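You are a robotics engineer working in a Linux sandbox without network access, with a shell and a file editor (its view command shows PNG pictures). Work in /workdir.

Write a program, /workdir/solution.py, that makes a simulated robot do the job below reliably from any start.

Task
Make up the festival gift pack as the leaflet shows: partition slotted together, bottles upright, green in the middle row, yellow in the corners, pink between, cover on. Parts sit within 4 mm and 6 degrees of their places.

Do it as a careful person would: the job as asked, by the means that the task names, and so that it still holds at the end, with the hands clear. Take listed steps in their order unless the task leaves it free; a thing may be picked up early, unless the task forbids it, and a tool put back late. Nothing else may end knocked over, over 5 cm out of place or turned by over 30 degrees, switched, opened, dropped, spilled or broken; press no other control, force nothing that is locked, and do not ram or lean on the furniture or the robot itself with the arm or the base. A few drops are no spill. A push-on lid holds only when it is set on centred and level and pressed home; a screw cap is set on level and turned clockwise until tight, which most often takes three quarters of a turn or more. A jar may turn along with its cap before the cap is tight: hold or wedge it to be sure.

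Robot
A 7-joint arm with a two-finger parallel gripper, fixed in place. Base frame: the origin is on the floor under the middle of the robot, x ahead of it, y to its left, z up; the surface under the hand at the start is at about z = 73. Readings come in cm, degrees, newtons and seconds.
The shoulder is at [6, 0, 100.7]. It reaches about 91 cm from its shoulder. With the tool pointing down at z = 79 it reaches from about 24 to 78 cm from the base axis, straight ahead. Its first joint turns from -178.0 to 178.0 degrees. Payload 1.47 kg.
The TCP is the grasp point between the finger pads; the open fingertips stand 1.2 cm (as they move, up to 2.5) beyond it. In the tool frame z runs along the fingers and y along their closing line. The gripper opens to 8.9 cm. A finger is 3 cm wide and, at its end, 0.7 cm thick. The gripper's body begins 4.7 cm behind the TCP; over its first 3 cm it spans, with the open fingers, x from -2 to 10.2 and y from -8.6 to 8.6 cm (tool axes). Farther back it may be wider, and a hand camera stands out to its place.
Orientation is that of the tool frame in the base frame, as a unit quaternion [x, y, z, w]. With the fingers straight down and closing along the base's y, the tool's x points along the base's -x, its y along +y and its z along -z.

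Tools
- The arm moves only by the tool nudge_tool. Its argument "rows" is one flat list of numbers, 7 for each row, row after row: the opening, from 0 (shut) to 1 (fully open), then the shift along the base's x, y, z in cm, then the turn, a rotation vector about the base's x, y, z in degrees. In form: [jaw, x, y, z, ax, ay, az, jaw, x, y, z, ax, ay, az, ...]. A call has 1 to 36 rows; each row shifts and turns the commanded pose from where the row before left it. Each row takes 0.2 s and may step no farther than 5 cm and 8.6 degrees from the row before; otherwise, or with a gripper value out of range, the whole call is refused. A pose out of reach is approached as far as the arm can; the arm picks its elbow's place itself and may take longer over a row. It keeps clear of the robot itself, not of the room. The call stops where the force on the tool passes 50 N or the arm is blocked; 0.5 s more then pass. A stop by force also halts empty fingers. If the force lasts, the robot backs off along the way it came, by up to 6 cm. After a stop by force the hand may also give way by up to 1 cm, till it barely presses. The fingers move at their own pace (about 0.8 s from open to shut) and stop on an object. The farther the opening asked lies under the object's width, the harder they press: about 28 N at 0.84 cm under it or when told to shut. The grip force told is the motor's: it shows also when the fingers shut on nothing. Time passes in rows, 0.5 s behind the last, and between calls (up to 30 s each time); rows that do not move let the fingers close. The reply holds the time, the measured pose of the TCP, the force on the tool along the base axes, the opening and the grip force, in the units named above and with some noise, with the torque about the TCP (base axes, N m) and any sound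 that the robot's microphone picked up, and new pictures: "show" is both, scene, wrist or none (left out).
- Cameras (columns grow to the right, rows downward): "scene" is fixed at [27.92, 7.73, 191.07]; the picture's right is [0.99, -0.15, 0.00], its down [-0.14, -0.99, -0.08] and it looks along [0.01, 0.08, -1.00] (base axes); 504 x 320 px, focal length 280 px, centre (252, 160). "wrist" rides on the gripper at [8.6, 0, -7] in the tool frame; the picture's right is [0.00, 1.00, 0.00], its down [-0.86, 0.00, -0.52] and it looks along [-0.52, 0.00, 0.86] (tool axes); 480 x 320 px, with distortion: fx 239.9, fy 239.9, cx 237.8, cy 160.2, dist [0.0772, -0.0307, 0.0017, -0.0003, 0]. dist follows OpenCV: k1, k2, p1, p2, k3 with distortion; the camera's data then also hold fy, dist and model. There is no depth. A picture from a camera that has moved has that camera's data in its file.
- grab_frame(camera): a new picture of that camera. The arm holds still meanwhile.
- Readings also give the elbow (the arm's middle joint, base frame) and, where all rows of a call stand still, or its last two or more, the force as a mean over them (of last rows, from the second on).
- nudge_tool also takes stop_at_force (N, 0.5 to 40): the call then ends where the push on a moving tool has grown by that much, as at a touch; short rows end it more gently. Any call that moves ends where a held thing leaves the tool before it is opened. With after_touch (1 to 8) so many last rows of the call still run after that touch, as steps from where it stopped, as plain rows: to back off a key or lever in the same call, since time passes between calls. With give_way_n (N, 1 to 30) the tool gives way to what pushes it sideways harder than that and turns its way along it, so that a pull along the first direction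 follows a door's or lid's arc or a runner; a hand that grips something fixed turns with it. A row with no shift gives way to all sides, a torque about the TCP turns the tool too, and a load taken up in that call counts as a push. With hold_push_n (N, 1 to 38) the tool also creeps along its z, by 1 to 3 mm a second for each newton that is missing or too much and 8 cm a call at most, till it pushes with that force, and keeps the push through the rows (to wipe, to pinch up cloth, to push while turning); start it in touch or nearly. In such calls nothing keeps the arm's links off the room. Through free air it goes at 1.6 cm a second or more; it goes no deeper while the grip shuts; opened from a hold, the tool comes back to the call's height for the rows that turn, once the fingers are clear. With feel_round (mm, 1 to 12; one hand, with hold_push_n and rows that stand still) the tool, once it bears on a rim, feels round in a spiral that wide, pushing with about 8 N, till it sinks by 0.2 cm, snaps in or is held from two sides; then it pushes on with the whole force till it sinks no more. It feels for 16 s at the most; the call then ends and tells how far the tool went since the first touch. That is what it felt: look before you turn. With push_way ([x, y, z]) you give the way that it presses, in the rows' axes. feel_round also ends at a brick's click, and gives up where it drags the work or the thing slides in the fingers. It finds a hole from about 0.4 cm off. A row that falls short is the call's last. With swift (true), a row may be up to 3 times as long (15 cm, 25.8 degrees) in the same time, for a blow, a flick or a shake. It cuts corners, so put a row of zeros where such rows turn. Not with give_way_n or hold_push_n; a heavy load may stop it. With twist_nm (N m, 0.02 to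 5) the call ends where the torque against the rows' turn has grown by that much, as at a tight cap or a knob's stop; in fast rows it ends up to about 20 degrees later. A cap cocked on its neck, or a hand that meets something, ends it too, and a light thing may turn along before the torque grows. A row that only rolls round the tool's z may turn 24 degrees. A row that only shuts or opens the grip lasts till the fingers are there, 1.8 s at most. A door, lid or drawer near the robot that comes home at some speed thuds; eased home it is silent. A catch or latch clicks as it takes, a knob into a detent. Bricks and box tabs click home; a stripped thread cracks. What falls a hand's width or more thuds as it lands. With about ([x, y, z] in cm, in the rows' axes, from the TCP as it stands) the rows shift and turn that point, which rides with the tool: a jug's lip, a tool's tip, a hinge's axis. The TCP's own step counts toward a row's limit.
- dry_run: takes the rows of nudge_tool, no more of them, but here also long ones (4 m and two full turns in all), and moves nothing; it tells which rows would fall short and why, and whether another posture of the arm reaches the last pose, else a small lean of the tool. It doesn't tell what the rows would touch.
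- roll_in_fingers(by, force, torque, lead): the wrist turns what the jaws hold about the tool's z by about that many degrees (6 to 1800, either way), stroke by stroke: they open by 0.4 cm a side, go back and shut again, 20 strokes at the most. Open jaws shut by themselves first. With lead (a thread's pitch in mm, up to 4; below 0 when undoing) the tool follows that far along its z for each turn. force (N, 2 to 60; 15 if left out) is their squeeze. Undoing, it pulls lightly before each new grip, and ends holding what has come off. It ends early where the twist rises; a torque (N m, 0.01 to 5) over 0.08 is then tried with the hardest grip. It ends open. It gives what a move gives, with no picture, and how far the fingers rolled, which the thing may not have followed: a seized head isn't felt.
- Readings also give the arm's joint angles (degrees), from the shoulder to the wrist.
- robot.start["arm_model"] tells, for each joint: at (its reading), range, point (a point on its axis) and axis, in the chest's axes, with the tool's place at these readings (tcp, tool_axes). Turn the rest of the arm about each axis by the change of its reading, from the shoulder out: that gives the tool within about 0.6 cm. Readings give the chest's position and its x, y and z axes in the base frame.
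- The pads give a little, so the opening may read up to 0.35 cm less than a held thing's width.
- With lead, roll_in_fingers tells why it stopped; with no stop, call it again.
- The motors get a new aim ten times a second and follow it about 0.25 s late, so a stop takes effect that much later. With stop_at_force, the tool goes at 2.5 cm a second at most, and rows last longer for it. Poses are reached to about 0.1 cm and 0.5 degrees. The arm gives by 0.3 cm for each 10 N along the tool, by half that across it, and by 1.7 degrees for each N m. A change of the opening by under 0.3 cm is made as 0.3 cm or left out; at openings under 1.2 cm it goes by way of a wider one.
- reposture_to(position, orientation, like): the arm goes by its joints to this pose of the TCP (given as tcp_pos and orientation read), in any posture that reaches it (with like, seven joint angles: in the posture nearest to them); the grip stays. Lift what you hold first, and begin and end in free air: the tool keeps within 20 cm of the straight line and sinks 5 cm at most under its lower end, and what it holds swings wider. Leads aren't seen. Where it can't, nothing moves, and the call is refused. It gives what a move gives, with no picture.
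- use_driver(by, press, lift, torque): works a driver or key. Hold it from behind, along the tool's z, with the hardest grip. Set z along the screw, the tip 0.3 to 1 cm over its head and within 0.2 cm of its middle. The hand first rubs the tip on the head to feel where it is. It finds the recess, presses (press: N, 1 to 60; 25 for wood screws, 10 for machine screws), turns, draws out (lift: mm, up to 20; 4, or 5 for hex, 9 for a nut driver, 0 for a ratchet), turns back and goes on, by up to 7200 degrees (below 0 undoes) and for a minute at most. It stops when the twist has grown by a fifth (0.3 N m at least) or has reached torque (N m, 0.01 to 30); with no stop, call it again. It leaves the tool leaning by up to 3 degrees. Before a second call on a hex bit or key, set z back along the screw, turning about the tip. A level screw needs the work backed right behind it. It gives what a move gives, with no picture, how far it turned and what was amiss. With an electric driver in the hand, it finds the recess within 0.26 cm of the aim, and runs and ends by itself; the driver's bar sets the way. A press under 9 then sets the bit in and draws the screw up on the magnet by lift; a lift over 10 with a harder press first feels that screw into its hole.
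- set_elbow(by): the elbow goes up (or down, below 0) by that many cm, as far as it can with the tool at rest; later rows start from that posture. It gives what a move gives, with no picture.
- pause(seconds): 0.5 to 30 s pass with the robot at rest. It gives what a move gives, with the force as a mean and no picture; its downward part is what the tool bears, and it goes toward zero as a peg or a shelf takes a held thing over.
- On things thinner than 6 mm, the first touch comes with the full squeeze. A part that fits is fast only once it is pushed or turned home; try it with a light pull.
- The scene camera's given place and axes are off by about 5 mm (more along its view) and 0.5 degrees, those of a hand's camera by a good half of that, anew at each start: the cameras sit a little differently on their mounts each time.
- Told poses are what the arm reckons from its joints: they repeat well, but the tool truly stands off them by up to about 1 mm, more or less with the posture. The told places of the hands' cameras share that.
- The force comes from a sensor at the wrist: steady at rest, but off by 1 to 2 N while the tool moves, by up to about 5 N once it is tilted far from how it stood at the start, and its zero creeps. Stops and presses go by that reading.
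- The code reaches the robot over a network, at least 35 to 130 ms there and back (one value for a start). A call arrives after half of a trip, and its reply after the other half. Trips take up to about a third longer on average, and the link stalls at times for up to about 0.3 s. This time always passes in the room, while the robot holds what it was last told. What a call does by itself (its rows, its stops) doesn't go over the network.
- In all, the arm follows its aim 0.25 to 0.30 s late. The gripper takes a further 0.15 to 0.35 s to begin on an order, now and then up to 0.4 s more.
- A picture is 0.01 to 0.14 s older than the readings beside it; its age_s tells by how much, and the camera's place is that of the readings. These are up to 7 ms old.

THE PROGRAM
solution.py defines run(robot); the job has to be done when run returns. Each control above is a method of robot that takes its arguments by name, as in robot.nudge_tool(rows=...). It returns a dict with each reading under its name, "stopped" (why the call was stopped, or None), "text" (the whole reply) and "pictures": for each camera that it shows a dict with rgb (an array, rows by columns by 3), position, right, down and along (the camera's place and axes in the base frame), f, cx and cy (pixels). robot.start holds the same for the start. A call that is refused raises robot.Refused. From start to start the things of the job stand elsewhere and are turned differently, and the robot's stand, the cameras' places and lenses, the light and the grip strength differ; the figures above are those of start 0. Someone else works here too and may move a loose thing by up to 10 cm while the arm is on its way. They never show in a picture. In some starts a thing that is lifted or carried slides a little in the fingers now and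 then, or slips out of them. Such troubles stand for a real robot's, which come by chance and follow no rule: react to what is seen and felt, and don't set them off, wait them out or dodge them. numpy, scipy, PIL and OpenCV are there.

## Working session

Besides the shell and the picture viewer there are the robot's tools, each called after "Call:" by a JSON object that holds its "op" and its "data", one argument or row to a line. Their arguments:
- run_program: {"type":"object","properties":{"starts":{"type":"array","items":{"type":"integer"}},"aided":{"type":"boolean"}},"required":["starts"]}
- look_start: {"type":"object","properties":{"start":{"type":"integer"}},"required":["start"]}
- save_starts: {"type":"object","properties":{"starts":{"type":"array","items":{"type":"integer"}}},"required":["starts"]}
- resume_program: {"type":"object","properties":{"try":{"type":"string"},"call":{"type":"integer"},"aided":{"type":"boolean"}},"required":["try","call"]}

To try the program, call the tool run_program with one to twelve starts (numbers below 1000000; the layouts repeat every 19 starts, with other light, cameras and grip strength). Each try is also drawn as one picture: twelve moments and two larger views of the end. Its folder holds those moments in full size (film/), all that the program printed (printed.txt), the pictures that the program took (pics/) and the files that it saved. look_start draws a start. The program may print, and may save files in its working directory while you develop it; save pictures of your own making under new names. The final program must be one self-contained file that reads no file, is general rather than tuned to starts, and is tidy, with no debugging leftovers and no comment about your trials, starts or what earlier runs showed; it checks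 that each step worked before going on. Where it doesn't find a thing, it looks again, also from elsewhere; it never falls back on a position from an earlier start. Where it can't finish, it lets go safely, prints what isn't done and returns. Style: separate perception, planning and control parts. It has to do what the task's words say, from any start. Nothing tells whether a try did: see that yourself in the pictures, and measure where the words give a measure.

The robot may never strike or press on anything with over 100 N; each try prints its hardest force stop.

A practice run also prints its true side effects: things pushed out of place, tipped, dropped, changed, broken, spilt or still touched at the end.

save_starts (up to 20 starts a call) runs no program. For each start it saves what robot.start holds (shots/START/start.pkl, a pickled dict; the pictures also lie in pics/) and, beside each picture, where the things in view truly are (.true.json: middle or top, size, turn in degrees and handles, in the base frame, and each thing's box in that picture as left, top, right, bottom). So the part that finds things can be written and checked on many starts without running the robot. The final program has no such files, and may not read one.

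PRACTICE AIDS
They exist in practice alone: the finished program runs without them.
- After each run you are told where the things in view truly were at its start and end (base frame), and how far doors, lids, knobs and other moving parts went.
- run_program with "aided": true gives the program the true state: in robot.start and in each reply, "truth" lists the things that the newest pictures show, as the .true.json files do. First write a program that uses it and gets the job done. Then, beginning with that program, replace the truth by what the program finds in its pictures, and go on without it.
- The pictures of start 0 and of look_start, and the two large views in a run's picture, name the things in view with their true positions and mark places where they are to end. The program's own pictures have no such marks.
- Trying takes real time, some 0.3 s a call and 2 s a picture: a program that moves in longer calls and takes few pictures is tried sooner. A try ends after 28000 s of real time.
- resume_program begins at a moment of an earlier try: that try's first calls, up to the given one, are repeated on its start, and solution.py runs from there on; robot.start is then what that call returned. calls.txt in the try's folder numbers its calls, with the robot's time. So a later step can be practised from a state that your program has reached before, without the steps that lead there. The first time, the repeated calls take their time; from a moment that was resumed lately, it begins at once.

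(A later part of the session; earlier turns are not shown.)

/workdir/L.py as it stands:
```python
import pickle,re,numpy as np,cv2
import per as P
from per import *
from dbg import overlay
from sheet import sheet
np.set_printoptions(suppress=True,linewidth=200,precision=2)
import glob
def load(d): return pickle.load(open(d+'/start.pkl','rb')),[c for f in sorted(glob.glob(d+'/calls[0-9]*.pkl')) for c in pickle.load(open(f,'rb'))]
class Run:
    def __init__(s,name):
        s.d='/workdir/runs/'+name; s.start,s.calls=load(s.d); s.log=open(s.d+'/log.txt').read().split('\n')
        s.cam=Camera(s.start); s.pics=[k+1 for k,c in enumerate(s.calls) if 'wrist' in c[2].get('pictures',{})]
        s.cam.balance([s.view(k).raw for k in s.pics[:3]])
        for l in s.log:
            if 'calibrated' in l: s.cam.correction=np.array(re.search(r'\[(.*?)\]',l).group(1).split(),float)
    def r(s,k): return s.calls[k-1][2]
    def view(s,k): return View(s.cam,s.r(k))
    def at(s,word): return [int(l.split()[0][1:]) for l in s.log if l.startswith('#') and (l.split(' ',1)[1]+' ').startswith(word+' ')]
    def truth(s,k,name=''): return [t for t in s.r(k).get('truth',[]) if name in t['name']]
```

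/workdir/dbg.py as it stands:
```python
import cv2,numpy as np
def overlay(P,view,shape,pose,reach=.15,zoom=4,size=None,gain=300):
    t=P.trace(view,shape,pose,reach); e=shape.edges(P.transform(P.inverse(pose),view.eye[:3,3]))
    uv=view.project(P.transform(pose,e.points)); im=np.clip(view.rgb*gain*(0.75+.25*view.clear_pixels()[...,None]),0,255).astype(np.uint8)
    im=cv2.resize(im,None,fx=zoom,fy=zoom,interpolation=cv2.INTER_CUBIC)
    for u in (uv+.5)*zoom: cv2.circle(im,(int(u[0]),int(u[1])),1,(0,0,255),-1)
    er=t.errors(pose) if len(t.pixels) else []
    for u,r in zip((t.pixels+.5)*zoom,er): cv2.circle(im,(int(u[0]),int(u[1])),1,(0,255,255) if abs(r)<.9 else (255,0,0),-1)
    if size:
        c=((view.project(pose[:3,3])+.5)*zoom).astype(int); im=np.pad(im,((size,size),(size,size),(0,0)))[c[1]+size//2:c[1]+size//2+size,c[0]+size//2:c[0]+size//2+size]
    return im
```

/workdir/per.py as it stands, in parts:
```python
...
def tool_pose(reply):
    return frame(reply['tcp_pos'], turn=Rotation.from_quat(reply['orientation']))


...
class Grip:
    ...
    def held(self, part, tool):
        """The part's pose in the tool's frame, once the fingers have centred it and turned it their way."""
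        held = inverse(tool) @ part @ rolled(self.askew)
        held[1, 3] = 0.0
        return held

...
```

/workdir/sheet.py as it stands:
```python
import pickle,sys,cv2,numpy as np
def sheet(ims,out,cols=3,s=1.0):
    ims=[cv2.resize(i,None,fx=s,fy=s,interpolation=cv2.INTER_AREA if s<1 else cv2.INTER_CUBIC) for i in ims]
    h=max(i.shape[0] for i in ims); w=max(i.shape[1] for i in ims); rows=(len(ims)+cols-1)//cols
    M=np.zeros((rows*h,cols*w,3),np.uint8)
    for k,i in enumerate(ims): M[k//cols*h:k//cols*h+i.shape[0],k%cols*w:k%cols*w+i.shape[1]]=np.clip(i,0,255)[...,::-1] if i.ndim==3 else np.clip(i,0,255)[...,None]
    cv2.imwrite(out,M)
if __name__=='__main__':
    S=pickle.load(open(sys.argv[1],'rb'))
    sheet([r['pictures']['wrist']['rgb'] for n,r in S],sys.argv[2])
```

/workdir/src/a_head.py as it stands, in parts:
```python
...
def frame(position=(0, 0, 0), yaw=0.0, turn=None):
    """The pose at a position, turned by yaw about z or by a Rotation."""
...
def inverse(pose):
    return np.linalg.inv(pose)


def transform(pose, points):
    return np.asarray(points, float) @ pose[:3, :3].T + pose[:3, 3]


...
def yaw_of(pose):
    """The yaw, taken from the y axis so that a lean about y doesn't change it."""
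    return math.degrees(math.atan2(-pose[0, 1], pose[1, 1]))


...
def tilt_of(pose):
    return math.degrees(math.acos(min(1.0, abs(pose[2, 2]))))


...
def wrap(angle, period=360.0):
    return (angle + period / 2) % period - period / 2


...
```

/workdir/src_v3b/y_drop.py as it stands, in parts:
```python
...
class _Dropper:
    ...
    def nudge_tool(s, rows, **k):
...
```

```bash
cd /workdir; cat src/c_plan.py
```

```text
# =============================================================================
# Planning: where the parts go
# =============================================================================
CARRY_HEIGHT = 15.0             # of a carried part's underside, over the table


@dataclass
class Handling:
    """What the hand has to know of a kind of part."""
    height: float
    width: float                # between the shut fingers
    opening: float              # to take it and to let it go, clear of its neighbours
    lift: float                 # how far it has to rise straight up from where it waits
    entry: float                # how far over its seat it can first touch the pack
    slide: float                # how far it may have slid down in the fingers unseen


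STRIP = Handling(STRIP_HEIGHT, STRIP_THICKNESS, opening=0.95, lift=7.5, entry=6.0, slide=1.5)
FLAT_STRIP = Handling(STRIP_THICKNESS, STRIP_HEIGHT, opening=6.9, lift=8.0, entry=1.5, slide=1.5)
BOTTLE = Handling(BOTTLE_HEIGHT, 2.9, opening=3.8, lift=14.2, entry=6.0, slide=1.5)
COVER = Handling(COVER_HEIGHT, 3.55, opening=6.0, lift=5.0, entry=8.2, slide=0.35)


@dataclass(eq=False)
class Place:
    """Where a part ends up, in the base's frame."""
    kind: str                   # 'long' or 'short' for a strip, a bottle's colour, or 'cover'
    pose: np.ndarray

    @property
    def handling(self):
        return STRIP if self.kind in STRIP_TOPS else BOTTLE if self.kind in COLOURS else COVER

    @property
    def name(self):
        return self.kind + (' strip' if self.handling is STRIP else ' bottle' if self.handling is BOTTLE else '')

    @property
    def drop(self):
        """From the carrying height down to the seat."""
        return CARRY_HEIGHT + self.handling.height - BASE_HEIGHT - self.pose[2, 3]


STANDING_ON_COVER = frame((0, COVER_HALF[1] - 2.0, STRIP_HEIGHT))       # a strip's pose, in the cover's frame


def lies_flat(strip):
    return 45 < abs(roll_of(strip)) < 135


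def face_of(strip):
    """The frame in the middle of a lying strip, with z out of its upper face."""
    return strip @ frame((0, 0, -STRIP_HEIGHT / 2)) @ rolled(-math.copysign(90, roll_of(strip)))


def jutting_from_cover(strip):
    """The pose, in the cover's frame, in which a lying strip's upper edge juts out toward the robot."""
    return frame((0, COVER_HALF[1] + 2.2, STRIP_THICKNESS / 2)) @ rolled(-90) @ frame(yaw=180 * (roll_of(strip) > 0))


def leaflet():
    """The places in the order in which they are filled."""
    def strips(kind, spots, yaw):
        return [Place(kind, frame((x * PITCH, y * PITCH, STRIP_HEIGHT - BASE_DEPTH), yaw)) for x, y in spots]

    def bottles(colour, columns, rows):
        return [Place(colour, frame((x * PITCH, y * PITCH, BOTTLE_HEIGHT - BASE_DEPTH))) for y in rows for x in columns]

    return (strips('long', [(0, 0.5), (0, -0.5)], 0)
            + strips('short', [(0, 0), (1, 0), (-1, 0)], 90)
            + bottles('green', (-0.5, 0.5, -1.5, 1.5), (0,))
            + bottles('pink', (-0.5, 0.5), (1, -1))
            + bottles('yellow', (-1.5, 1.5), (1, -1))
            + [Place('cover', frame((0, 0, COVER_HEIGHT - LEDGE_DEPTH)))])


# =============================================================================
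# Planning: poses and paths of the hand
# =============================================================================
TRAVEL_HEIGHT = 25.0            # of the empty hand, over the table
MARGIN = 0.15                   # between the hand and what it passes
UPRIGHT_CAMERA = 29.0           # the lean at which the camera looks straight down
LEANS = range(-24, 25, 8)       # with which a strip can be held


def hand(position, heading, lean=0.0, roll=0.0):
    """A pose of the tool with the fingers down.

    The camera looks along the heading; a lean swings the fingertips toward the camera's side, a roll sideways.
    """
    turn = Rotation.from_euler('ZXY', [heading, roll, lean], degrees=True) * Rotation.from_quat([0, 1, 0, 0])
    return frame(position, turn=turn)


def at_least(pose, z):
    return raised(pose, max(0.0, z - pose[2, 3]))


def eased(count):
    """Shares of a way, in at least count steps, that begin and end slowly."""
    t = np.linspace(0, 1, max(1, math.ceil(count)) + 1)[1:]
    return t * t * (3 - 2 * t)


def between(start, goal, shares):
    turn = (rotation_of(goal) * rotation_of(start).inv()).as_rotvec()
    return [frame(start[:3, 3] + share * (goal[:3, 3] - start[:3, 3]),
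                  turn=Rotation.from_rotvec(share * turn) * rotation_of(start)) for share in shares]


def separation(start, goal):
    """The distance and the angle between two poses."""
    return (np.linalg.norm(goal[:3, 3] - start[:3, 3]),
            math.degrees((rotation_of(goal) * rotation_of(start).inv()).magnitude()))


def straight(start, goal, pace):
    """An eased straight path; pace is the mean length of a step."""
    length, turn = separation(start, goal)
    return between(start, goal, eased(max(length / pace, turn / 5.0)))


def steady(start, goal, pace):
    """A straight path in even steps."""
    length, turn = separation(start, goal)
    count = max(1, math.ceil(max(length / pace, turn / 8.5)))
    return between(start, goal, np.arange(1, count + 1) / count)


def cheapest_first(options):
    return [option for _, option in sorted(options, key=lambda pair: pair[0])]


def holds_along(kind):
    return np.linspace(-1, 1, 11) * (STRIP_LENGTH[kind] / 2 - 0.9)


@functools.lru_cache
def hand_points(opening):
    """Points all over the fingers, the space between them and the front of the gripper's body, in the tool's frame."""
    knots, thicknesses, widths = FINGER_PROFILE
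    backs = np.union1d(knots, np.arange(4.3, 7.1, 0.4))
    fingers = [(x * width, y * (opening / 2 + thickness), FINGERTIP - back)
               for back, thickness, width in zip(backs, np.interp(backs, knots, thicknesses), np.interp(backs, knots, widths))
               for x in (-1, 0, 1) for y in np.linspace(-1, 1, 25)]
    body = itertools.product((-2, 2, 6, 10.2), np.linspace(-1, 1, 7) * min(8.6, opening / 2 + 5.2), (-4.7, -7.7))
    return np.array(fingers + list(body))


@dataclass
class Grip:
    """How the hand takes a part from above."""
    turn: float                 # the hand's heading in the part's frame
    lean: float
    depth: float                # of the middle of the fingertips, under the part's top
    opening: float
    along: float = 0.0          # from the part's middle
    aside: float = 0.0
    askew: float = 0.0          # the hand's roll about the part's x axis
    lead_in: tuple = ()         # the grips by way of which the open fingers come in

    def pose(self, part):
        tips = hand((self.along, self.aside, -self.depth), self.turn, self.lean)
        return part @ rolled(self.askew) @ tips @ frame((0, 0, -FINGERTIP))

    def way_in(self, part):
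        return [grip.pose(part) for grip in (*self.lead_in, self)]

    def hover(self, part, height):
        """The pose from which the fingers set out."""
        first = (*self.lead_in, self)[0]
        return replace(first, depth=first.depth - height).pose(part)

    def held(self, part, tool):
        """The part's pose in the tool's frame, once the fingers have centred it and turned it their way."""
        held = inverse(tool) @ part @ rolled(self.askew)
        held[1, 3] = 0.0
        return held

    def skewed(self, askew):
        """The grip with the hand rolled about a strip's upper edge, and opened so far that the strip still fits."""
        slant = (self.depth + FINGER_HALF_WIDTH * abs(math.sin(math.radians(self.lean)))) * math.tan(math.radians(askew))
        return replace(self, askew=askew, aside=self.aside - slant / 2, opening=self.opening + abs(slant))


class Obstacles:
    """Things that stand in the hand's way, each given by the pose and the half sizes of its top."""

    def __init__(self, blocks):
        self.inverses = inverse(np.array([pose for pose, _ in blocks]))
        self.halves = np.array([half for _, half in blocks])

    def gaps(self, points):
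        """How far each of some points keeps from them all."""
        points = self.inverses[:, :3, :3] @ points.T + self.inverses[:, :3, 3:]
        return np.maximum((np.abs(points[:, :2]) - self.halves[..., None]).max(1), points[:, 2]).min(0)

    def room(self, pose, opening):
        return self.gaps(transform(pose, hand_points(opening))).min()

    def choose(self, grips, part):
        """The first grip that leaves the hand room enough, else the one that leaves it most; None if all collide."""
        best, most = None, -0.03
        for grip in grips:
            if self.room(grip.pose(part), grip.opening) > most:
                poses = grip.way_in(part) + [grip.hover(part, height) for height in (1, 3, 6, 10)]
                room = min(self.room(pose, grip.opening) for pose in poses)
                if room > MARGIN:
                    return grip
                if room > most:
                    best, most = grip, room + 0.02
        return best


class Planner:
    """Chooses poses and paths that suit the arm."""

    def __init__(self, start, camera):
        model = start['arm_model']
        chest = np.array(start['chest position'], float)
        self.camera = camera
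        self.angles = np.array(model['at'], float)
        self.axes = np.array(model['axis'], float)
        self.points = np.array(model['point'], float) + chest
        self.tool = frame(np.array(model['tcp']) + chest, turn=Rotation.from_matrix(np.transpose(model['tool_axes'])))
        self.shoulder, elbow, wrist = self.points[[1, 3, 5]]
        self.arm_length = np.linalg.norm(elbow - self.shoulder) + np.linalg.norm(wrist - elbow)
        x, y, z = transform(inverse(self.tool), wrist)
        self.wrist_back, self.wrist_side = -z, math.hypot(x, y)

    # ---- the arm's reach -----------------------------------------------------
    def bearing(self, position):
        return math.degrees(math.atan2(position[1] - self.shoulder[1], position[0] - self.shoulder[0]))

    def radius(self, position):
        return math.hypot(*(position[:2] - self.shoulder[:2]))

    def around(self, bearing, radius, z):
        return np.array([*self.shoulder[:2], z]) + radius * unit(bearing)

    def homeward(self, position):
        """The heading at which the camera looks back at the robot and the last joint is centred."""
        return self.bearing(position) + 180

    def twist(self, pose):
        return wrap(yaw_of(pose) - self.homeward(pose[:3, 3]))

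    def spare_reach(self, pose):
        """How far the arm is from being stretched out."""
        flange = transform(pose, (0, 0, -self.wrist_back)) - self.shoulder
        along = flange @ pose[:3, 2]
        across = math.sqrt(flange @ flange - along ** 2)
        return self.arm_length - math.hypot(along, across - self.wrist_side)

    def strain(self, poses):
        """How badly a set of poses suits the arm; 0 is best."""
        return max(10 * max(0.0, 4.0 - self.spare_reach(p)) + 0.03 * abs(self.twist(p))
                   + max(0.0, abs(self.twist(p)) - 120) for p in poses)

    def within_reach(self, pose):
        """The pose, drawn toward the robot as far as the arm needs."""
        while self.spare_reach(pose) < 1.5 and self.radius(pose[:3, 3]) > 35:
            pose = shifted(pose, -unit(self.bearing(pose[:3, 3])))
        return pose

    def forward(self, angles):
        pose = self.tool
        for point, axis, change in list(zip(self.points, self.axes, angles - self.angles))[::-1]:
            pose = frame(point, turn=Rotation.from_rotvec(axis * change, degrees=True)) @ frame(-point) @ pose
        return pose

    def posture(self, pose):
        """Joint angles for a pose, with the elbow up."""
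        def errors(angles):
            miss = inverse(pose) @ self.forward(angles)
            return np.r_[miss[:3, 3], 20 * rotation_of(miss).as_rotvec(), 0.05 * angles[2]]
        guess = [self.bearing(pose[:3, 3]), 10, 0, 100, 0, 70, -self.twist(pose)]
        return least_squares(errors, guess, ftol=1e-3, max_nfev=15).x

    def swing(self, start, goal, pace):
        """An eased path round the robot's axis that keeps the last joint within its range."""
        def parts(pose):
            position = pose[:3, 3]
            lean = (rotation_of(pose) * rotation_of(hand((0, 0, 0), yaw_of(pose))).inv()).as_rotvec(degrees=True)
            lean = Rotation.from_euler('z', -yaw_of(pose), degrees=True).apply(lean)
            return np.r_[self.bearing(position), self.radius(position), position[2], self.twist(pose), lean]

        def pose_at(values):
            position = self.around(*values[:3])
            lean = frame(turn=Rotation.from_rotvec(values[4:], degrees=True))
            return frame(position, self.homeward(position) + values[3]) @ lean @ hand((0, 0, 0), 0)

        first, change = parts(start), parts(goal) - parts(start)
        length = np.linalg.norm([math.radians(change[0]) * max(first[1], first[1] + change[1]), *change[1:3]])
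        turn = np.linalg.norm([change[0] + change[3], *change[4:]])
        return [pose_at(first + change * share) for share in eased(max(length / pace, turn / 5.0))]

    # ---- where to look from --------------------------------------------------
    def station(self, point, distance, heading=None, lean=UPRIGHT_CAMERA, roll=0.0):
        """The tool's pose that puts a point in the middle of the picture, as nearly as the arm can."""
        pose = hand((0, 0, 0), self.homeward(point) if heading is None else heading, lean, roll)
        return self.within_reach(shifted(pose, point - transform(pose @ self.camera.mount, (0, 0, distance))))

    def stations_round(self, point, distance, heading=None):
        """Stations for a search: straight over a point, then farther off and on all sides."""
        turned = frame(point, self.bearing(point))
        return [self.station(transform(turned, (outward, aside, 0)), distance + farther, heading)
                for outward, aside, farther in ((0, 0, 0), (0, 7, 2), (0, -7, 2), (-9, 0, 8),
                                                (0, 15, 12), (9, 0, 12), (0, -15, 12))]

    def stations_aslant(self, point, heading=None):
        """Stations that show a point from above and aslant from four sides."""
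        return [self.station(point, 30, heading, lean, roll)
                for lean, roll in ((UPRIGHT_CAMERA, 0), (22, 27), (0, 0), (22, -27), (52, 0))]

    def stations_over_base(self, over, base):
        """Stations from which the base shows past a part that is carried at the pose over."""
        eye = (over @ self.camera.mount)[:3, 3]
        heading = frame(yaw=yaw_of(over))
        shift = base[:3, 3] - transform(heading, (11 * (1 - tilt_of(over) / 35), 0, 0)) - eye
        shift[2] = max(0.0, base[2, 3] + 28 - eye[2])
        return [over] + [self.within_reach(shifted(over, shift + transform(heading, offset)))
                         for offset in ((0, 0, 0), (-6, 0, 8), (-3, 9, 8), (-3, -9, 8))]

    # ---- how to take a part and put it down ----------------------------------
    def way_round(self, place, base, held):
        """The turn about the upright with which a held part goes into its place most easily, and the strain."""
        over = raised(base @ place.pose, place.drop)
        turns = [self.homeward(over[:3, 3]) - yaw_of(over @ inverse(held))] if place.handling is BOTTLE else [0, 180]
        return min((self.strain([over @ frame(yaw=turn) @ inverse(held)]), turn) for turn in turns)[::-1]

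    def effort(self, grip, part, place, base):
        pose = grip.pose(part)
        return (0.15 * abs(grip.lean) + self.strain([pose, raised(pose, place.handling.lift)])
                + self.way_round(place, base, grip.held(part, pose))[1])

    def easiest(self, grips, part, place, base):
        return min(grips, key=lambda grip: self.effort(grip, part, place, base))

    def strip_grip(self, part, place, base, turns=(0, 180)):
        return self.easiest([Grip(turn, lean, 1.7, STRIP.opening) for turn in turns for lean in LEANS], part, place, base)

    def rack_grips(self, part, place, base):
        """Grips for a strip in the rack, best first. In some the open fingers come in askew and push it aside."""
        plain, options = self.strip_grip(part, place, base), []
        for depth, straddle, askew, aside in itertools.product((1.7, 1.15, 0.85), (0.65, 1.15, 1.7), range(-21, 22, 7),
                                                               (0, 0.1, -0.1, 0.25, -0.25, 0.4, -0.4, 0.55, -0.55)):
            astride = replace(plain, depth=min(straddle, depth), aside=aside)
            entry = replace(astride, aside=np.clip(aside / 2, -0.2, 0.2)).skewed(askew)
            options.append((0.1 * abs(askew) + 3 * abs(aside) - depth - 0.5 * astride.depth,
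                            replace(astride, depth=depth, opening=entry.opening, lead_in=(entry, astride))))
        return cheapest_first(options)

    def face_grips(self, part, kind, cover):
        """Grips over the upper edge of a fallen strip, best first."""
        options = []
        rolls = {np.clip(roll_of(part), -60, 60), *range(-60, 61, 10)}
        for turn, lean, roll in itertools.product((0, 180), LEANS, rolls):
            plain, askew = Grip(turn, lean, 1.7, STRIP.opening), roll - roll_of(part)
            if abs(askew) < 45:
                cost = 0.2 * self.effort(plain.skewed(askew), part, Place(kind, STANDING_ON_COVER), cover) + 0.1 * abs(askew)
                options += [(cost + 0.2 * abs(along) - 2 * depth + 3 * abs(aside),
                             replace(plain, depth=depth, along=along, aside=aside).skewed(askew))
                            for along in holds_along(kind) for depth in (1.7, 1.15, 0.75) for aside in (0, 0.15, -0.15)]
        return (grip for grip in cheapest_first(options) if self.reaches(grip, part))

    def edge_grips(self, face, kind, rest):
        """Grips across the width of a lying strip that is to be laid down near the pose rest, best first.

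        The more level the hand, the better its lower finger catches an edge that rests on the table.
        """
        options, slope = [], roll_of(face)
        for turn, lean, roll in itertools.product((0, 180), LEANS, np.arange(0, abs(slope) + 4, 7)):
            askew = math.copysign(roll, slope) - slope
            rise, span = STRIP_HEIGHT * abs(math.sin(math.radians(askew))), STRIP_HEIGHT * math.cos(math.radians(askew))
            if abs(askew) < 26:
                for along in holds_along(kind):
                    grip = Grip(turn, lean, rise / 2 + 0.1, span + 0.9, along, askew=askew)
                    strain = self.strain([grip.pose(face), replace(grip, askew=0).hover(rest, 5)])
                    options.append((0.5 * abs(lean) + 0.6 * roll + abs(along) + strain, grip))
        return (grip for grip in cheapest_first(options) if self.reaches(grip, face))

    def freeing_shift(self, face, kind, obstacles, board):
        """The shortest shift that brings a lying strip flat onto the table, with room to pinch it; None if none does."""
        flat = levelled(raised(face, board[2, 3] - BOARD + STRIP_THICKNESS / 2 - face[2, 3]))
        edges = transform(flat, np.array([(x, y, 0) for x in np.linspace(-0.5, 0.5, 11) for y in (-0.5, 0.5)])
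                          * (STRIP_LENGTH[kind], STRIP_HEIGHT, 0))
        least = np.minimum(obstacles.gaps(edges), 0.0) - 0.4
        pinches = [Grip(turn, lean, 0.1, FLAT_STRIP.opening + 0.6, along)
                   for turn in (0, 180) for lean in (0, 16, -16) for along in holds_along(kind)[::2]]
        for length, angle in itertools.product((1.5, 3, 4.5, 6, 8, 11, 14), range(0, 360, 15)):
            shift = length * unit(yaw_of(flat) + angle)
            gaps = np.array([obstacles.gaps(edges + share * shift) for share in (0.25, 0.5, 0.75, 1)])
            goal = shifted(flat, shift)
            on_table = transform(inverse(board), goal[:3, 3])[1] < BOARD_HALF[1] + 5
            if on_table and (gaps > least).all() and gaps[-1].min() > -0.1:
                if any(self.reaches(grip, goal) and obstacles.room(grip.pose(goal), grip.opening) > MARGIN for grip in pinches):
                    return shift
        return None

    def touching_grips(self, face, kind, shift):
        """Ways to set the shut fingertips on a lying strip so as to shift it, best first."""
        grips = [Grip(turn, lean, -0.8, 0.0, along) for turn in range(0, 360, 90) for lean in LEANS for along in holds_along(kind)]
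        return cheapest_first([(0.3 * abs(grip.lean) + abs(grip.along)
                                + self.strain([grip.pose(face), grip.pose(shifted(face, shift))]), grip) for grip in grips])

    def reaches(self, grip, part):
        return min(self.spare_reach(grip.hover(part, 10)), self.spare_reach(raised(grip.pose(part), STRIP.lift))) > 0.5

    def spot_on_cover(self, cover, poses, held):
        """Of some poses on the cover, also moved along it, the one that a held part gets to most easily."""
        spots = [(0.1 * abs(x), cover @ frame((x, 0, 0)) @ pose) for pose in poses for x in (0, 4, -4, 8, -8)]
        return cheapest_first([(cost + self.strain([raised(spot @ inverse(held), 5)]), spot) for cost, spot in spots])[0]

    def bottle_grip(self, part, place, base):
        turn = self.homeward(part[:3, 3]) - yaw_of(part)
        return self.easiest([Grip(turn, lean, 1.9, BOTTLE.opening) for lean in range(0, 31, 6)], part, place, base)

    def cover_grip(self, part, place, base):
        """The fingers meet two of the knob's ten lobes and stay just off the top."""
        return self.easiest([Grip(turn, lean, -0.45 - FINGER_HALF_WIDTH * math.sin(math.radians(lean)), COVER.opening)
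                             for turn in range(0, 360, 36) for lean in range(0, 37, 6)], part, place, base)

    def way_out(self, grip, part, place, base):
        """The corners of the way from a grip up to the carrying height; the wide cover also comes in, past the leaflet."""
        start = grip.pose(part)
        lifted = raised(start, place.handling.lift)
        clear = self.within_reach(at_least(lifted, start[2, 3] + (base @ place.pose)[2, 3] + place.drop - part[2, 3]))
        position = clear[:3, 3]
        inward = max(0.0, self.radius(position) - self.radius(base[:3, 3]) - 4) if place.handling is COVER else 0.0
        return [start, lifted, clear, shifted(clear, -inward * unit(self.bearing(position)))]
```

```bash
cd /workdir; cat > solution.py <<'E'
import numpy as np, cv2
def run(robot):
    def go(jaw, *moves, rest=3, show='wrist'):
        rows = [[jaw / 8.88, *m, *([0] * (6 - len(m)))] for m in moves] + [[jaw / 8.88, 0, 0, 0, 0, 0, 0]] * rest
        return robot.nudge_tool(rows=[float(x) for r in rows for x in r], show=show)
    def cap(r):
        rgb = np.array(r['pictures']['wrist']['rgb'], float)[200:275, 185:290]
        m = (rgb[..., 0] > 1.35 * rgb[..., 1] + 8) & (rgb[..., 2] > rgb[..., 1] * 1.1)
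        ys, xs = np.nonzero(m[15:])
        return np.round([np.percentile(xs, 99) + 185, ys.max() + 215], 1) if len(xs) else None
    def tell(w, r):
        print(w, r['time_s'], r['tcp_pos'], r['finger_gap'], r.get('mean force'), cap(r))
    tell('held', go(0))
    def cycle(name, steps):
        for jaw, moves, rest in steps:
            tell(name, go(jaw, *moves, rest=rest))
        jaw = steps[-1][0]
        tell('  up', go(jaw, (0, 0, 0.5), (0, 0, 0.5)))
        tell('  wait', go(jaw, rest=15))
        tell('  down', go(jaw, (0, 0, -0.5), (0, 0, -0.5)))
        tell('  shut', go(0, rest=6))
        go(0, (0, 0, 0.5)); tell('  reset', go(0, (0, 0, -0.25), (0, 0, -0.25)))
    cycle('plain', [(3.8, [], 4)])
    cycle('wait', [(3.8, [], 4), (3.8, [], 20)])
    cycle('slow', [(3.2, [], 4), (3.5, [], 4), (3.8, [], 4)])
    cycle('twist', [(3.3, [], 4), (3.3, [(0, 0, 0, 0, 0, 8), (0, 0, 0, 0, 0, 8), (0, 0, 0, 0, 0, -8), (0, 0, 0, 0, 0, -8)], 2), (3.8, [], 4)])
    cycle('plain', [(3.8, [], 4)])
    cycle('wide', [(4.5, [], 4)])
E
```

```text
(no output)
```

Call:
{"op": "resume_program", "data": {
  "try": "033_start48",
  "call": 261,
  "aided": false
}}

```text
start 48: the program ran to its end; ended at 717 s after 48 calls; force stops 0; side effects: gift rose is still touched; picture: runs/035_start48/film.png
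truly, at the start (base frame, cm): gift pack base middle [32.2, 34.4, 76.0], turned -51.0 degrees; gift pack cover middle [15.1, 64.0, 79.5], turned -42.0 degrees; long partition strip middle [6.4, 54.2, 76.8], turned -42.0 degrees; long partition strip middle [7.9, 55.9, 76.8], turned -42.0 degrees; short partition strip middle [1.8, 49.1, 76.8], turned -42.0 degrees; short partition strip middle [3.3, 50.8, 76.8], turned -42.0 degrees; short partition strip middle [4.8, 52.5, 76.8], turned -42.0 degrees; mango sherbet bottle middle [44.7, 3.4, 80.0], turned 157.0 degrees; rose sherbet bottle middle [51.3, -0.2, 80.0], turned 65.0 degrees; rose sherbet bottle middle [56.5, 5.3, 80.0], turned 47.0 degrees; mango sherbet bottle middle [50.6, 10.8, 80.0], turned 56.0 degrees; khus sherbet bottle middle [38.3, 10.7, 80.0], turned 43.0 degrees; khus sherbet bottle middle [44.8, 16.3, 80.0], turned 65.0 degrees; khus sherbet bottle middle [50.0, 21.8, 80.0], turned 47.0 degrees; khus sherbet bottle middle [55.2, 27.3, 80.0], turned 29.0 degrees; mango sherbet bottle middle [55.8, 16.3, 80.0], turned 38.0 degrees
truly, at the end (base frame, cm): gift pack base middle [32.2, 34.4, 76.0], turned -51.0 degrees; gift pack cover middle [14.9, 63.8, 79.5], turned -42.0 degrees; long partition strip middle [34.4, 36.0, 76.8], turned -51.0 degrees; long partition strip middle [30.1, 32.8, 76.8], turned -51.0 degrees; short partition strip middle [32.2, 34.4, 76.8], turned -142.0 degrees; short partition strip middle [35.5, 30.2, 76.8], turned -142.0 degrees; short partition strip middle [28.9, 38.5, 76.8], turned -143.0 degrees; mango sherbet bottle middle [44.7, 3.4, 80.0], turned 157.0 degrees; rose sherbet bottle middle [51.3, -0.2, 80.0], turned 65.0 degrees; rose sherbet bottle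 middle [38.0, 35.5, 80.0], turned 92.0 degrees; mango sherbet bottle middle [50.6, 10.8, 80.0], turned 56.0 degrees; khus sherbet bottle middle [37.3, 28.1, 80.0], turned 67.0 degrees; khus sherbet bottle middle [30.7, 36.4, 80.0], turned 98.0 degrees; khus sherbet bottle middle [33.9, 32.3, 80.0], turned 72.0 degrees; khus sherbet bottle middle [27.3, 40.5, 80.0], turned 62.0 degrees; mango sherbet bottle middle [55.8, 16.3, 80.0], turned 38.0 degrees
 3.79 [-1.1, 0.09, -0.34] [255. 261.]
wait 643.2 [26.55, 33.31, 86.82] 3.79 [-1.06, 0.08, -0.27] [255. 261.]
  up 644.9 [26.51, 33.28, 87.82] 3.79 [-0.79, -0.43, -0.56] [254. 244.]
  wait 648.4 [26.51, 33.28, 87.81] 3.79 [-0.76, -0.43, -0.68] [254. 244.]
  down 650.0 [26.51, 33.26, 86.76] 3.79 [-1.08, -0.19, -0.22] [255. 261.]
  shut 652.2 [26.5, 33.27, 86.78] 2.88 [-1.28, -0.08, 0.24] [267. 262.]
  reset 655.2 [26.51, 33.29, 86.79] 2.88 [-0.94, -0.08, -1.22] [267. 262.]
slow 656.6 [26.51, 33.29, 86.8] 3.19 [-1.09, 0.09, -0.37] [261. 261.]
slow 658.0 [26.51, 33.29, 86.79] 3.53 [-1.1, 0.12, -0.38] [257. 260.]
slow 659.4 [26.51, 33.29, 86.79] 3.79 [-0.96, 0.03, -0.37] [255. 260.]
  up 661.0 [26.51, 33.3, 87.82] 3.79 [-0.96, -0.35, -0.35] [254. 244.]
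  wait 664.6 [26.51, 33.3, 87.81] 3.79 [-0.87, -0.28, -0.35] [254. 244.]
  down 666.2 [26.51, 33.26, 86.81] 3.79 [-0.88, -0.16, -0.06] [255. 260.]
  shut 668.4 [26.5, 33.27, 86.84] 2.88 [-1.07, -0.11, 0.63] [267. 262.]
  reset 671.4 [26.52, 33.25, 86.83] 2.88 [-1.16, 0.36, 0.37] [266. 261.]
twist 673.2 [26.51, 33.26, 86.82] 3.31 [-1.08, 0.08, -0.05] [260. 259.]
twist 675.0 [26.49, 33.28, 86.83] 3.31 [-0.89, -0.24, -0.14] [260. 258.]
twist 676.8 [26.49, 33.28, 86.83] 3.79 [-0.76, -0.22, -0.05] [255. 258.]
  up 678.4 [26.49, 33.28, 87.76] 3.79 [-0.94, -0.19, -0.25] [253. 243.]
  wait 682.0 [26.49, 33.28, 87.77] 3.79 [-0.82, -0.19, -0.14] [253. 243.]
  down 683.6 [26.49, 33.27, 86.85] 3.79 [-0.62, -0.37, -0.26] [255. 258.]
  shut 686.0 [26.49, 33.28, 86.87] 2.88 [-0.81, -0.32, 0.11] [268. 259.]
  reset 689.0 [26.52, 33.31, 86.85] 2.88 [-0.77, -0.16, 0.34] [268. 259.]
plain 690.8 [26.49, 33.27, 86.8] 3.79 [-0.98, -0.22, -0.01] [255. 259.]
  up 692.4 [26.48, 33.25, 87.8] 3.79 [-1.19, -0.12, -0.14] [254. 242.]
  wait 696.0 [26.47, 33.25, 87.8] 3.79 [-1.15, -0.09, -0.13] [254. 242.]
  down 697.6 [26.52, 33.3, 86.77] 3.79 [-0.63, -0.23, -0.1] [255. 259.]
  shut 699.8 [26.52, 33.3, 86.79] 2.88 [-0.76, -0.21, 0.29] [267. 263.]
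  reset 702.8 [26.53, 33.32, 86.8] 2.88 [-0.75, -0.19, -1.23] [267. 261.]
wide 704.8 [26.53, 33.32, 86.8] 4.51 [-0.72, -0.28, -0.41] [255. 260.]
  up 706.4 [26.51, 33.3, 87.8] 4.51 [-0.77, -0.2, -0.37] [254. 243.]
  wait 710.0 [26.51, 33.3, 87.8] 4.51 [-0.83, -0.22, -0.36] [254. 243.]
  down 711.6 [26.52, 33.3, 86.79] 4.51 [-0.92, -0.56, -0.45] [255. 260.]
  shut 714.0 [26.52, 33.3, 86.81] 2.88 [-1.07, -0.55, -0.32] [267. 261.]
  reset 717.0 [26.52, 33.3, 86.8] 2.88 [-0.94, -0.44, -1.27] [267. 261.]
```

```bash
cd /workdir; python - <<'E'
from L import *
R=Run('033_start48')
for k in list(range(226,234))+list(range(240,263)):
    r=R.r(k); p=tool_pose(r)
    print(k,R.calls[k-1][0][:5],r['tcp_pos'],'z axis',p[:3,2].round(3),'y axis z',np.degrees(p[2,1]).round(2),'x z',np.degrees(p[2,0]).round(2),r['joint angles'],r['torque'])
E
```

```text
226 nudge [56.68, 5.16, 86.89] z axis [-0. -0. -1.] y axis z 0.11 x z -0.12 [7.9, 14.2, -2.1, 116.2, 0.5, 49.7, -0.6] [-0.01, -0.08, 0.02]
227 nudge [56.59, 5.23, 101.01] z axis [-0. -0. -1.] y axis z 0.1 x z -0.23 [7.8, 6.2, -2.0, 102.4, 0.1, 71.6, -0.3] [-0.03, -0.09, 0.01]
228 nudge [38.15, 35.7, 101.09] z axis [ 0. -0. -1.] y axis z 0.1 x z -0.05 [28.9, 0.8, 19.3, 108.8, -0.4, 70.6, 0.2] [0.05, -0.07, 0.01]
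229 nudge [38.15, 35.7, 101.09] z axis [ 0. -0. -1.] y axis z 0.21 x z -0.09 [28.9, 0.8, 19.3, 108.8, -0.4, 70.6, 0.2] [0.05, -0.08, 0.01]
230 nudge [38.17, 35.67, 94.5] z axis [ 0. -0. -1.] y axis z 0.21 x z -0.09 [29.0, 3.6, 19.4, 116.7, -1.6, 60.1, 1.0] [0.07, -0.11, 0.01]
231 nudge [38.21, 35.7, 87.43] z axis [ 0. -0. -1.] y axis z 0.1 x z -0.05 [29.3, 9.3, 19.2, 122.4, -4.2, 49.0, 2.9] [-0.01, -0.09, 0.01]
232 nudge [38.22, 35.72, 87.43] z axis [ 0. -0. -1.] y axis z 0.1 x z -0.05 [29.3, 9.3, 19.2, 122.4, -4.2, 49.0, 2.9] [0.05, -0.1, 0.01]
233 nudge [38.17, 35.71, 87.43] z axis [ 0. -0. -1.] y axis z 0.1 x z -0.05 [29.3, 9.2, 19.2, 122.5, -4.2, 49.0, 3.0] [0.0, -0.09, 0.02]
240 nudge [67.01, 16.27, 90.62] z axis [-0. -0. -1.] y axis z -0.02 x z -0.11 [15.7, 34.9, -1.1, 78.5, 0.7, 66.8, -0.5] [0.01, -0.13, 0.01]
241 nudge [67.06, 16.29, 86.75] z axis [-0. -0. -1.] y axis z -0.02 x z -0.11 [15.7, 37.0, -1.0, 81.4, 0.7, 61.7, -0.5] [-0.01, -0.09, 0.01]
242 nudge [67.02, 16.29, 86.87] z axis [ 0. -0. -1.] y axis z 0.11 x z -0.02 [15.7, 36.8, -1.0, 81.5, 0.6, 61.7, -0.5] [-0.02, -0.12, 0.01]
243 nudge [67.01, 16.3, 101.0] z axis [-0. -0. -1.] y axis z -0.02 x z -0.11 [15.4, 33.9, -0.8, 63.0, 0.4, 83.3, -0.4] [-0.04, -0.09, 0.01]
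244 nudge [26.59, 33.28, 101.03] z axis [ 0. -0. -1.] y axis z 0.1 x z -0.06 [37.8, -17.4, 18.2, 126.6, 5.6, 70.1, -4.8] [0.0, -0.04, 0.01]
245 nudge [26.57, 33.16, 101.02] z axis [ 0. -0. -1.] y axis z 0.1 x z -0.06 [37.8, -17.6, 18.2, 126.8, 5.7, 70.1, -4.9] [0.02, -0.13, 0.01]
246 nudge [26.58, 33.12, 94.44] z axis [ 0. -0. -1.] y axis z 0.1 x z -0.06 [37.7, -14.5, 19.3, 135.1, 5.5, 58.9, -4.4] [-0.02, -0.13, 0.02]
247 nudge [26.56, 33.2, 86.86] z axis [ 0. -0. -1.] y axis z 0.1 x z -0.06 [37.3, -7.0, 20.9, 141.8, 3.4, 44.9, -2.4] [0.03, -0.07, 0.01]
248 nudge [26.58, 33.23, 86.86] z axis [ 0. -0. -1.] y axis z 0.1 x z -0.06 [37.3, -6.9, 21.0, 141.7, 3.3, 44.9, -2.3] [0.0, -0.1, 0.01]
249 nudge [26.56, 33.15, 86.81] z axis [ 0. -0. -1.] y axis z 0.2 x z -0.11 [37.2, -7.0, 21.0, 141.9, 3.3, 44.8, -2.3] [-0.01, -0.15, 0.01]
250 nudge [26.62, 33.18, 98.09] z axis [ 0. -0. -1.] y axis z 0.1 x z -0.06 [37.3, -16.5, 19.2, 130.7, 5.8, 65.2, -4.8] [-0.01, -0.11, 0.01]
251 repos [26.36, 30.23, 100.1] z axis [ 0.27  0.41 -0.87] y axis z -0.11 x z 27.93 [55.4, -43.9, 0.6, 159.0, 0.8, 35.8, -0.5] [0.03, -0.14, -0.03]
252 nudge [26.37, 30.24, 100.09] z axis [ 0.27  0.41 -0.87] y axis z -0.11 x z 27.93 [55.4, -43.8, 0.6, 158.9, 0.8, 35.8, -0.6] [-0.01, -0.13, -0.04]
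253 nudge [18.85, 23.9, 100.07] z axis [ 0.23  0.43 -0.88] y axis z 0.06 x z 27.76 [59.8, -72.8, 1.6, 169.7, 2.5, 54.1, -1.9] [0.03, -0.15, -0.04]
254 repos [23.53, 29.28, 98.09] z axis [ 0. -0. -1.] y axis z 0.14 x z -0.21 [58.1, -25.6, 0.9, 139.1, 0.3, 66.6, -0.3] [0.04, -0.12, 0.01]
255 nudge [23.49, 29.23, 97.71] z axis [ 0. -0. -1.] y axis z 0.14 x z -0.21 [58.1, -25.5, 1.0, 139.7, 0.3, 66.0, -0.3] [0.05, -0.17, 0.01]
256 nudge [26.04, 33.52, 90.66] z axis [-0. -0. -1.] y axis z -0.06 x z -0.1 [57.4, -10.6, 1.6, 138.8, 0.5, 51.8, -0.4] [0.06, -0.14, 0.01]
257 nudge [26.07, 33.54, 86.77] z axis [-0. -0. -1.] y axis z -0.06 x z -0.1 [57.1, -6.4, 2.0, 141.8, 0.4, 44.7, -0.3] [0.01, -0.08, 0.01]
258 nudge [26.08, 33.54, 86.78] z axis [-0. -0. -1.] y axis z -0.06 x z -0.1 [57.1, -6.4, 2.0, 141.8, 0.4, 44.7, -0.3] [0.05, -0.13, 0.01]
259 nudge [26.51, 33.25, 87.63] z axis [-0. -0. -1.] y axis z -0.06 x z -0.1 [56.6, -7.5, 1.6, 141.3, 0.4, 46.3, -1.1] [-0.03, -0.1, 0.01]
260 nudge [26.57, 33.33, 86.8] z axis [-0. -0. -1.] y axis z -0.06 x z -0.1 [56.5, -6.3, 1.8, 141.6, 0.3, 44.8, -1.1] [0.09, -0.16, 0.01]
261 nudge [26.56, 33.3, 86.8] z axis [-0. -0. -1.] y axis z -0.06 x z -0.1 [56.5, -6.3, 1.9, 141.6, 0.3, 44.8, -1.0] [0.02, -0.13, 0.01]
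262 nudge [26.56, 33.31, 86.79] z axis [-0. -0. -1.] y axis z -0.06 x z -0.1 [56.5, -6.3, 1.9, 141.6, 0.3, 44.8, -1.0] [0.02, -0.16, 0.01]
```

```bash
cd /workdir; cat > t65.py <<'E'
from L import *
import sys,os
out=[]
for d in sorted(glob.glob('runs/033_*')+glob.glob('runs/019_*')+glob.glob('runs/018_*')+glob.glob('runs/023_*')):
    start,calls=load(d); log=open(d+'/log.txt').read().split('\n')
    grips=[(int(l.split()[0][1:]),l) for l in log if ' gripped 2.' in l]
    for k,l in grips:
        depth=float(re.search(r'\[(.*?)\]',l).group(1).split()[2])
        for j in range(k+1,min(k+4,len(calls))):
            r=calls[j-1][2]
            if 'wrist' in r.get('pictures',{}) and 2.7<r['finger_gap']<3.0:
                p=tool_pose(r)
                lev=frame(p[:3,3],yaw_of(p))
                for t in r.get('truth',[]):
                    if 'bottle' in t['name'] and t['centre'][2]>88:
                        o=transform(inverse(lev),t['centre'])
                        out.append((d[5:],k,t['name'][:4],o[0],o[1],o[2],t['tilt'],wrap(t['yaw']-yaw_of(p)),tilt_of(p),r['finger_gap'],r['gripper_force'],depth))
                break
pickle.dump(out,open('/tmp/held.pkl','wb'))
E
python t65.py; python - <<'E'
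import pickle,numpy as np
o=pickle.load(open('/tmp/held.pkl','rb'))
print(len(o))
y=np.array([x[4] for x in o]); t=np.array([x[6] for x in o])
print('y hist',np.histogram(y,np.arange(-0.45,0.5,0.1)))
print('tilt',np.bincount(t.astype(int)))
for x in o:
    if abs(x[4])>0.16 or x[6]>=2: print(x[0],x[1],x[2],' '.join(f'{v:.2f}' for v in x[3:]))
E
```

```text
Traceback (most recent call last):
  File "/workdir/t65.py", line 5, in <module>
    start,calls=load(d); log=open(d+'/log.txt').read().split('\n')
                ~~~~^^^
  File "/workdir/L.py", line 8, in load
    def load(d): return pickle.load(open(d+'/start.pkl','rb')),[c for f in sorted(glob.glob(d+'/calls[0-9]*.pkl')) for c in pickle.load(open(f,'rb'))]
                                    ~~~~^^^^^^^^^^^^^^^^^^^^^
FileNotFoundError: [Errno 2] No such file or directory: 'runs/018_start20/start.pkl'
Traceback (most recent call last):
  File "<stdin>", line 2, in <module>
FileNotFoundError: [Errno 2] No such file or directory: '/tmp/held.pkl'
```

```bash
cd /workdir; ls runs/*/start.pkl | cut -d/ -f2 | cut -d_ -f1 | uniq -c; df -h . | tail -1; sed -i "s#for d in sorted(.*):#for d in sorted(os.path.dirname(f) for f in glob.glob('runs/0[123]*/start.pkl') if f[5:8] in ('033','019','023','018','016','015')):#" t65.py; python t65.py; python - <<'E'
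import pickle,numpy as np
o=pickle.load(open('/tmp/held.pkl','rb'))
print(len(o))
y=np.array([x[4] for x in o]); t=np.array([x[6] for x in o])
print('y hist',np.histogram(y,np.arange(-0.45,0.5,0.1)))
print('tilt',np.bincount(t.astype(int)))
for x in o:
    if abs(x[4])>0.2 or x[6]>=2: print(x[0],x[1],x[2],' '.join(f'{v:.2f}' for v in x[3:]))
E
```

```text
     12 019
      8 020
      4 021
      3 022
      8 023
      9 024
     12 025
      8 026
      7 027
      4 028
      6 030
      5 032
     12 033
/dev/vda        252G  9.6G   72G  12% /
274
y hist (array([  0,   0,   0,  51, 184,  31,   7,   1,   0]), array([-0.45, -0.35, -0.25, -0.15, -0.05,  0.05,  0.15,  0.25,  0.35,
        0.45]))
tilt [242  32]
019_start28 117 khus 0.02 0.22 -6.76 0.00 -152.68 0.23 2.88 28.20 0.55
019_start28 149 khus 0.07 0.23 -6.66 1.00 -171.21 0.34 2.76 27.50 0.55
019_start28 181 rose 0.08 0.27 -6.76 1.00 -153.26 0.26 2.83 27.80 0.60
```

```bash
cd /workdir; python - <<'E'
from L import *
R=Run('033_start48')
for k in (282,286,294,295,305,308,317,318,320,321,324,407,418):
    print(k,[(t['name'][:4],t['centre'],t['tilt']) for t in R.truth(k,'rose')], R.r(k)['tcp_pos'])
ims=[]
for k in (212,228,244,286,256,308):
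    im=np.array(R.r(k)['pictures']['wrist']['rgb'])[120:320,138:338,::-1]
    im=cv2.resize(im,(500,500),interpolation=cv2.INTER_CUBIC); cv2.line(im,(250,0),(250,500),(0,255,255),1); cv2.putText(im,str(k),(5,20),0,0.7,(0,0,255),2); ims.append(im)
cv2.imwrite('v/a.png',np.vstack([np.hstack(ims[:3]),np.hstack(ims[3:])]))
E
sed -n 136,175p runs/033_start48/log.txt | cut -c1-200
```

```text
282 [('rose', [51.3, -0.2, 80.0], 0), ('rose', [38.0, 35.5, 80.0], 0)] [51.34, -0.2, 90.89]
286 [('rose', [29.8, 29.0, 94.2], 0), ('rose', [38.0, 35.5, 80.0], 0)] [29.8, 29.06, 100.97]
294 [('rose', [29.4, 29.2, 80.0], 0), ('rose', [38.0, 35.5, 80.0], 0)] [28.9, 26.59, 100.09]
295 [('rose', [29.4, 29.2, 80.0], 0), ('rose', [38.0, 35.5, 80.0], 0)] [21.23, 20.27, 100.09]
305 [('rose', [29.4, 29.2, 80.0], 0), ('rose', [38.0, 35.5, 80.0], 0)] [16.22, 27.76, 104.1]
308 [('rose', [29.4, 29.2, 80.0], 0), ('rose', [38.0, 35.5, 80.0], 0)] [29.42, 29.28, 90.64]
317 [('rose', [29.7, 29.0, 80.0], 0), ('rose', [38.0, 35.5, 80.0], 0)] [28.93, 26.73, 100.04]
318 [('rose', [29.7, 29.0, 80.0], 0), ('rose', [38.0, 35.5, 80.0], 0)] [21.23, 20.37, 100.09]
320 [('rose', [29.7, 29.0, 80.0], 0), ('rose', [38.0, 35.5, 80.0], 0)] [23.55, 29.26, 97.72]
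321 [('rose', [29.7, 29.0, 80.0], 0), ('rose', [38.0, 35.5, 80.0], 0)] [26.08, 33.51, 90.61]
324 [('rose', [29.7, 29.0, 80.0], 0), ('rose', [38.0, 35.5, 80.0], 0)] [26.41, 30.28, 100.07]
407 [('rose', [29.7, 29.0, 80.0], 0), ('rose', [38.0, 35.5, 80.0], 0)] [23.31, 37.45, 101.05]
418 [('rose', [29.7, 29.0, 80.0], 0), ('rose', [38.0, 35.5, 80.0], 0)] [23.85, 34.04, 100.06]
#302 base [[32.33 34.46 79.07] yaw -51.7 tilt 0.0 sup 0.81 n 261 sd [0.01 0.01 0.   0.   0.   0.06]]
#302 cells 3 8 ((1 [ 0.03 -0.04  0.01]) (3 [0.05 0.02 0.  ]) (7 [-0.38 -0.15 -0.02]))
#305 base [[32.3  34.46 79.07] yaw -51.6 tilt 0.0 sup 0.85 n 321 sd [0.01 0.01 0.   0.   0.   0.06]]
#305 cells 6 8 ((3 [ 0.06  0.02 -0.06]) (1 [ 0.06  0.01 -0.07]) (2 [ 0.09 -0.09 -0.01]) (7 [-0.37 -0.14 -0.08]) (5 [ 0.05 -0.04 -0.11]) (4 [ 0.03  0.09 -0.11]))
#308 cap 0 [[29.5  29.26 86.22] yaw -51.6 tilt 0.0 sup 0.84 n 105 sd [0.01 0.01 0.02 0.   0.   0.  ]]
#310 gripped 2.83 [0.02 0.03 0.5 ]
#310 CENTRE [ 0.32 -0.2   0.05]
#312 down [-0.02  0.03 -0.1 ]
#318 base [[32.36 34.46 79.07] yaw -51.6 tilt 0.0 sup 0.82 n 243 sd [0.01 0.01 0.   0.   0.   0.06]]
#318 cells 3 8 ((3 [0.03 0.   0.05]) (1 [ 0.02 -0.05  0.02]) (7 [-0.05 -0.04  0.04]))
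#321 cap 0 [[25.5  33.85 85.72] yaw -51.6 tilt 0.0 sup 0.30 n 42 sd [0.02 0.02 0.04 0.   0.   0.  ]]
#321 MISHAP the bottle is no longer where it was
#325 base [[32.3  34.47 79.07] yaw -51.7 tilt 0.0 sup 0.82 n 262 sd [0.01 0.01 0.   0.   0.   0.06]]
#325 cells 3 8 ((1 [ 0.04 -0.03  0.  ]) (3 [ 0.08  0.06 -0.06]) (7 [-0.02 -0.   -0.03]))
#328 base [[32.33 34.46 79.07] yaw -51.6 tilt 0.0 sup 0.89 n 329 sd [0.01 0.01 0.   0.   0.   0.06]]
#328 cells 6 8 ((3 [ 0.08  0.03 -0.09]) (1 [ 0.05 -0.02 -0.05]) (2 [ 0.08 -0.07 -0.04]) (7 [-0.03 -0.03 -0.05]) (5 [ 0.05 -0.08 -0.05]) (4 [ 0.04  0.08 -0.11]))
#331 cap 0 [[55.98 16.25 86.23] yaw -0.0 tilt 0.0 sup 0.75 n 102 sd [0.01 0.01 0.02 0.   0.   0.  ]]
#333 resync 0.13
#333 gripped 2.88 [0.09 0.08 0.49]
#335 resync 0.14
#335 base [[32.34 34.4  79.07] yaw -51.7 tilt 0.0 sup 0.87 n 153 sd [0.01 0.01 0.   0.   0.   0.07]]
#338 down [-0.01  0.09 -0.05]
#339 home True [-0.01  0.08 -0.05]
#344 base [[32.28 34.47 79.07] yaw -51.6 tilt 0.0 sup 0.76 n 248 sd [0.01 0.01 0.   0.   0.   0.07]]
#344 cells 6 8 ((1 [ 0.03 -0.03  0.04]) (2 [ 0.13 -0.08 -0.  ]) (5 [ 0.06 -0.09 -0.04]) (4 [ 0.06  0.05 -0.04]) (7 [-0.01 -0.01 -0.01]) (8 [ 0.01  0.01 -0.05]))
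#347 cap 0 [[26.24 34.06 86.59] yaw -51.6 tilt 0.0 sup 0.38 n 44 sd [0.02 0.02 0.04 0.   0.   0.  ]]
#347 MISHAP the bottle is no longer where it was
#351 base [[32.33 34.47 79.07] yaw -51.7 tilt 0.0 sup 0.84 n 246 sd [0.01 0.01 0.   0.   0.   0.06]]
#351 cells 3 9 ((1 [ 0.03 -0.05  0.05]) (3 [0.05 0.02 0.02]) (7 [-0.04 -0.03  0.06]))
#354 base [[32.32 34.45 79.07] yaw -51.6 tilt 0.0 sup 0.81 n 275 sd [0.01 0.01 0.   0.   0.   0.07]]
#354 cells 6 9 ((3 [ 0.09  0.04 -0.13]) (1 [ 0.04 -0.01 -0.07]) (2 [ 0.07 -0.09 -0.03]) (7 [-0.05 -0.04 -0.02]) (5 [ 0.04 -0.06 -0.1 ]) (4 [ 0.02  0.09 -0.12]))
#357 cap 0 [[26.62 33.45 86.4 ] yaw -51.6 tilt 0.0 sup 0.31 n 44 sd [0.02 0.02 0.03 0.   0.   0.  ]]
#357 MISHAP the bottle is no longer where it was
#361 base [[32.31 34.46 79.07] yaw -51.7 tilt 0.0 sup 0.81 n 244 sd [0.01 0.01 0.   0.   0.   0.06]]
#361 cells 3 9 ((1 [ 0.01 -0.05  0.06]) (3 [0.01 0.02 0.05]) (7 [-0.05 -0.02  0.07]))
#364 base [[32.32 34.47 79.07] yaw -51.6 tilt 0.0 sup 0.86 n 285 sd [0.01 0.01 0.   0.   0.   0.06]]
#364 cells 6 9 ((3 [ 0.1   0.06 -0.14]) (1 [ 0.06 -0.   -0.08]) (2 [ 0.08 -0.07 -0.08]) (7 [-0.03 -0.03 -0.04]) (5 [ 0.05 -0.05 -0.1 ]) (4 [ 0.04  0.1  -0.13]))
#367 cap 0 [[50.77 10.71 86.24] yaw -0.0 tilt 0.0 sup 0.78 n 106 sd [0.01 0.01 0.02 0.   0.   0.  ]]
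#369 gripped 2.88 [-0.02 -0.04  0.5 ]
#371 base [[32.42 34.37 79.07] yaw -51.7 tilt 0.0 sup 0.71 n 83 sd [0.02 0.01 0.   0.   0.   0.09]]
```

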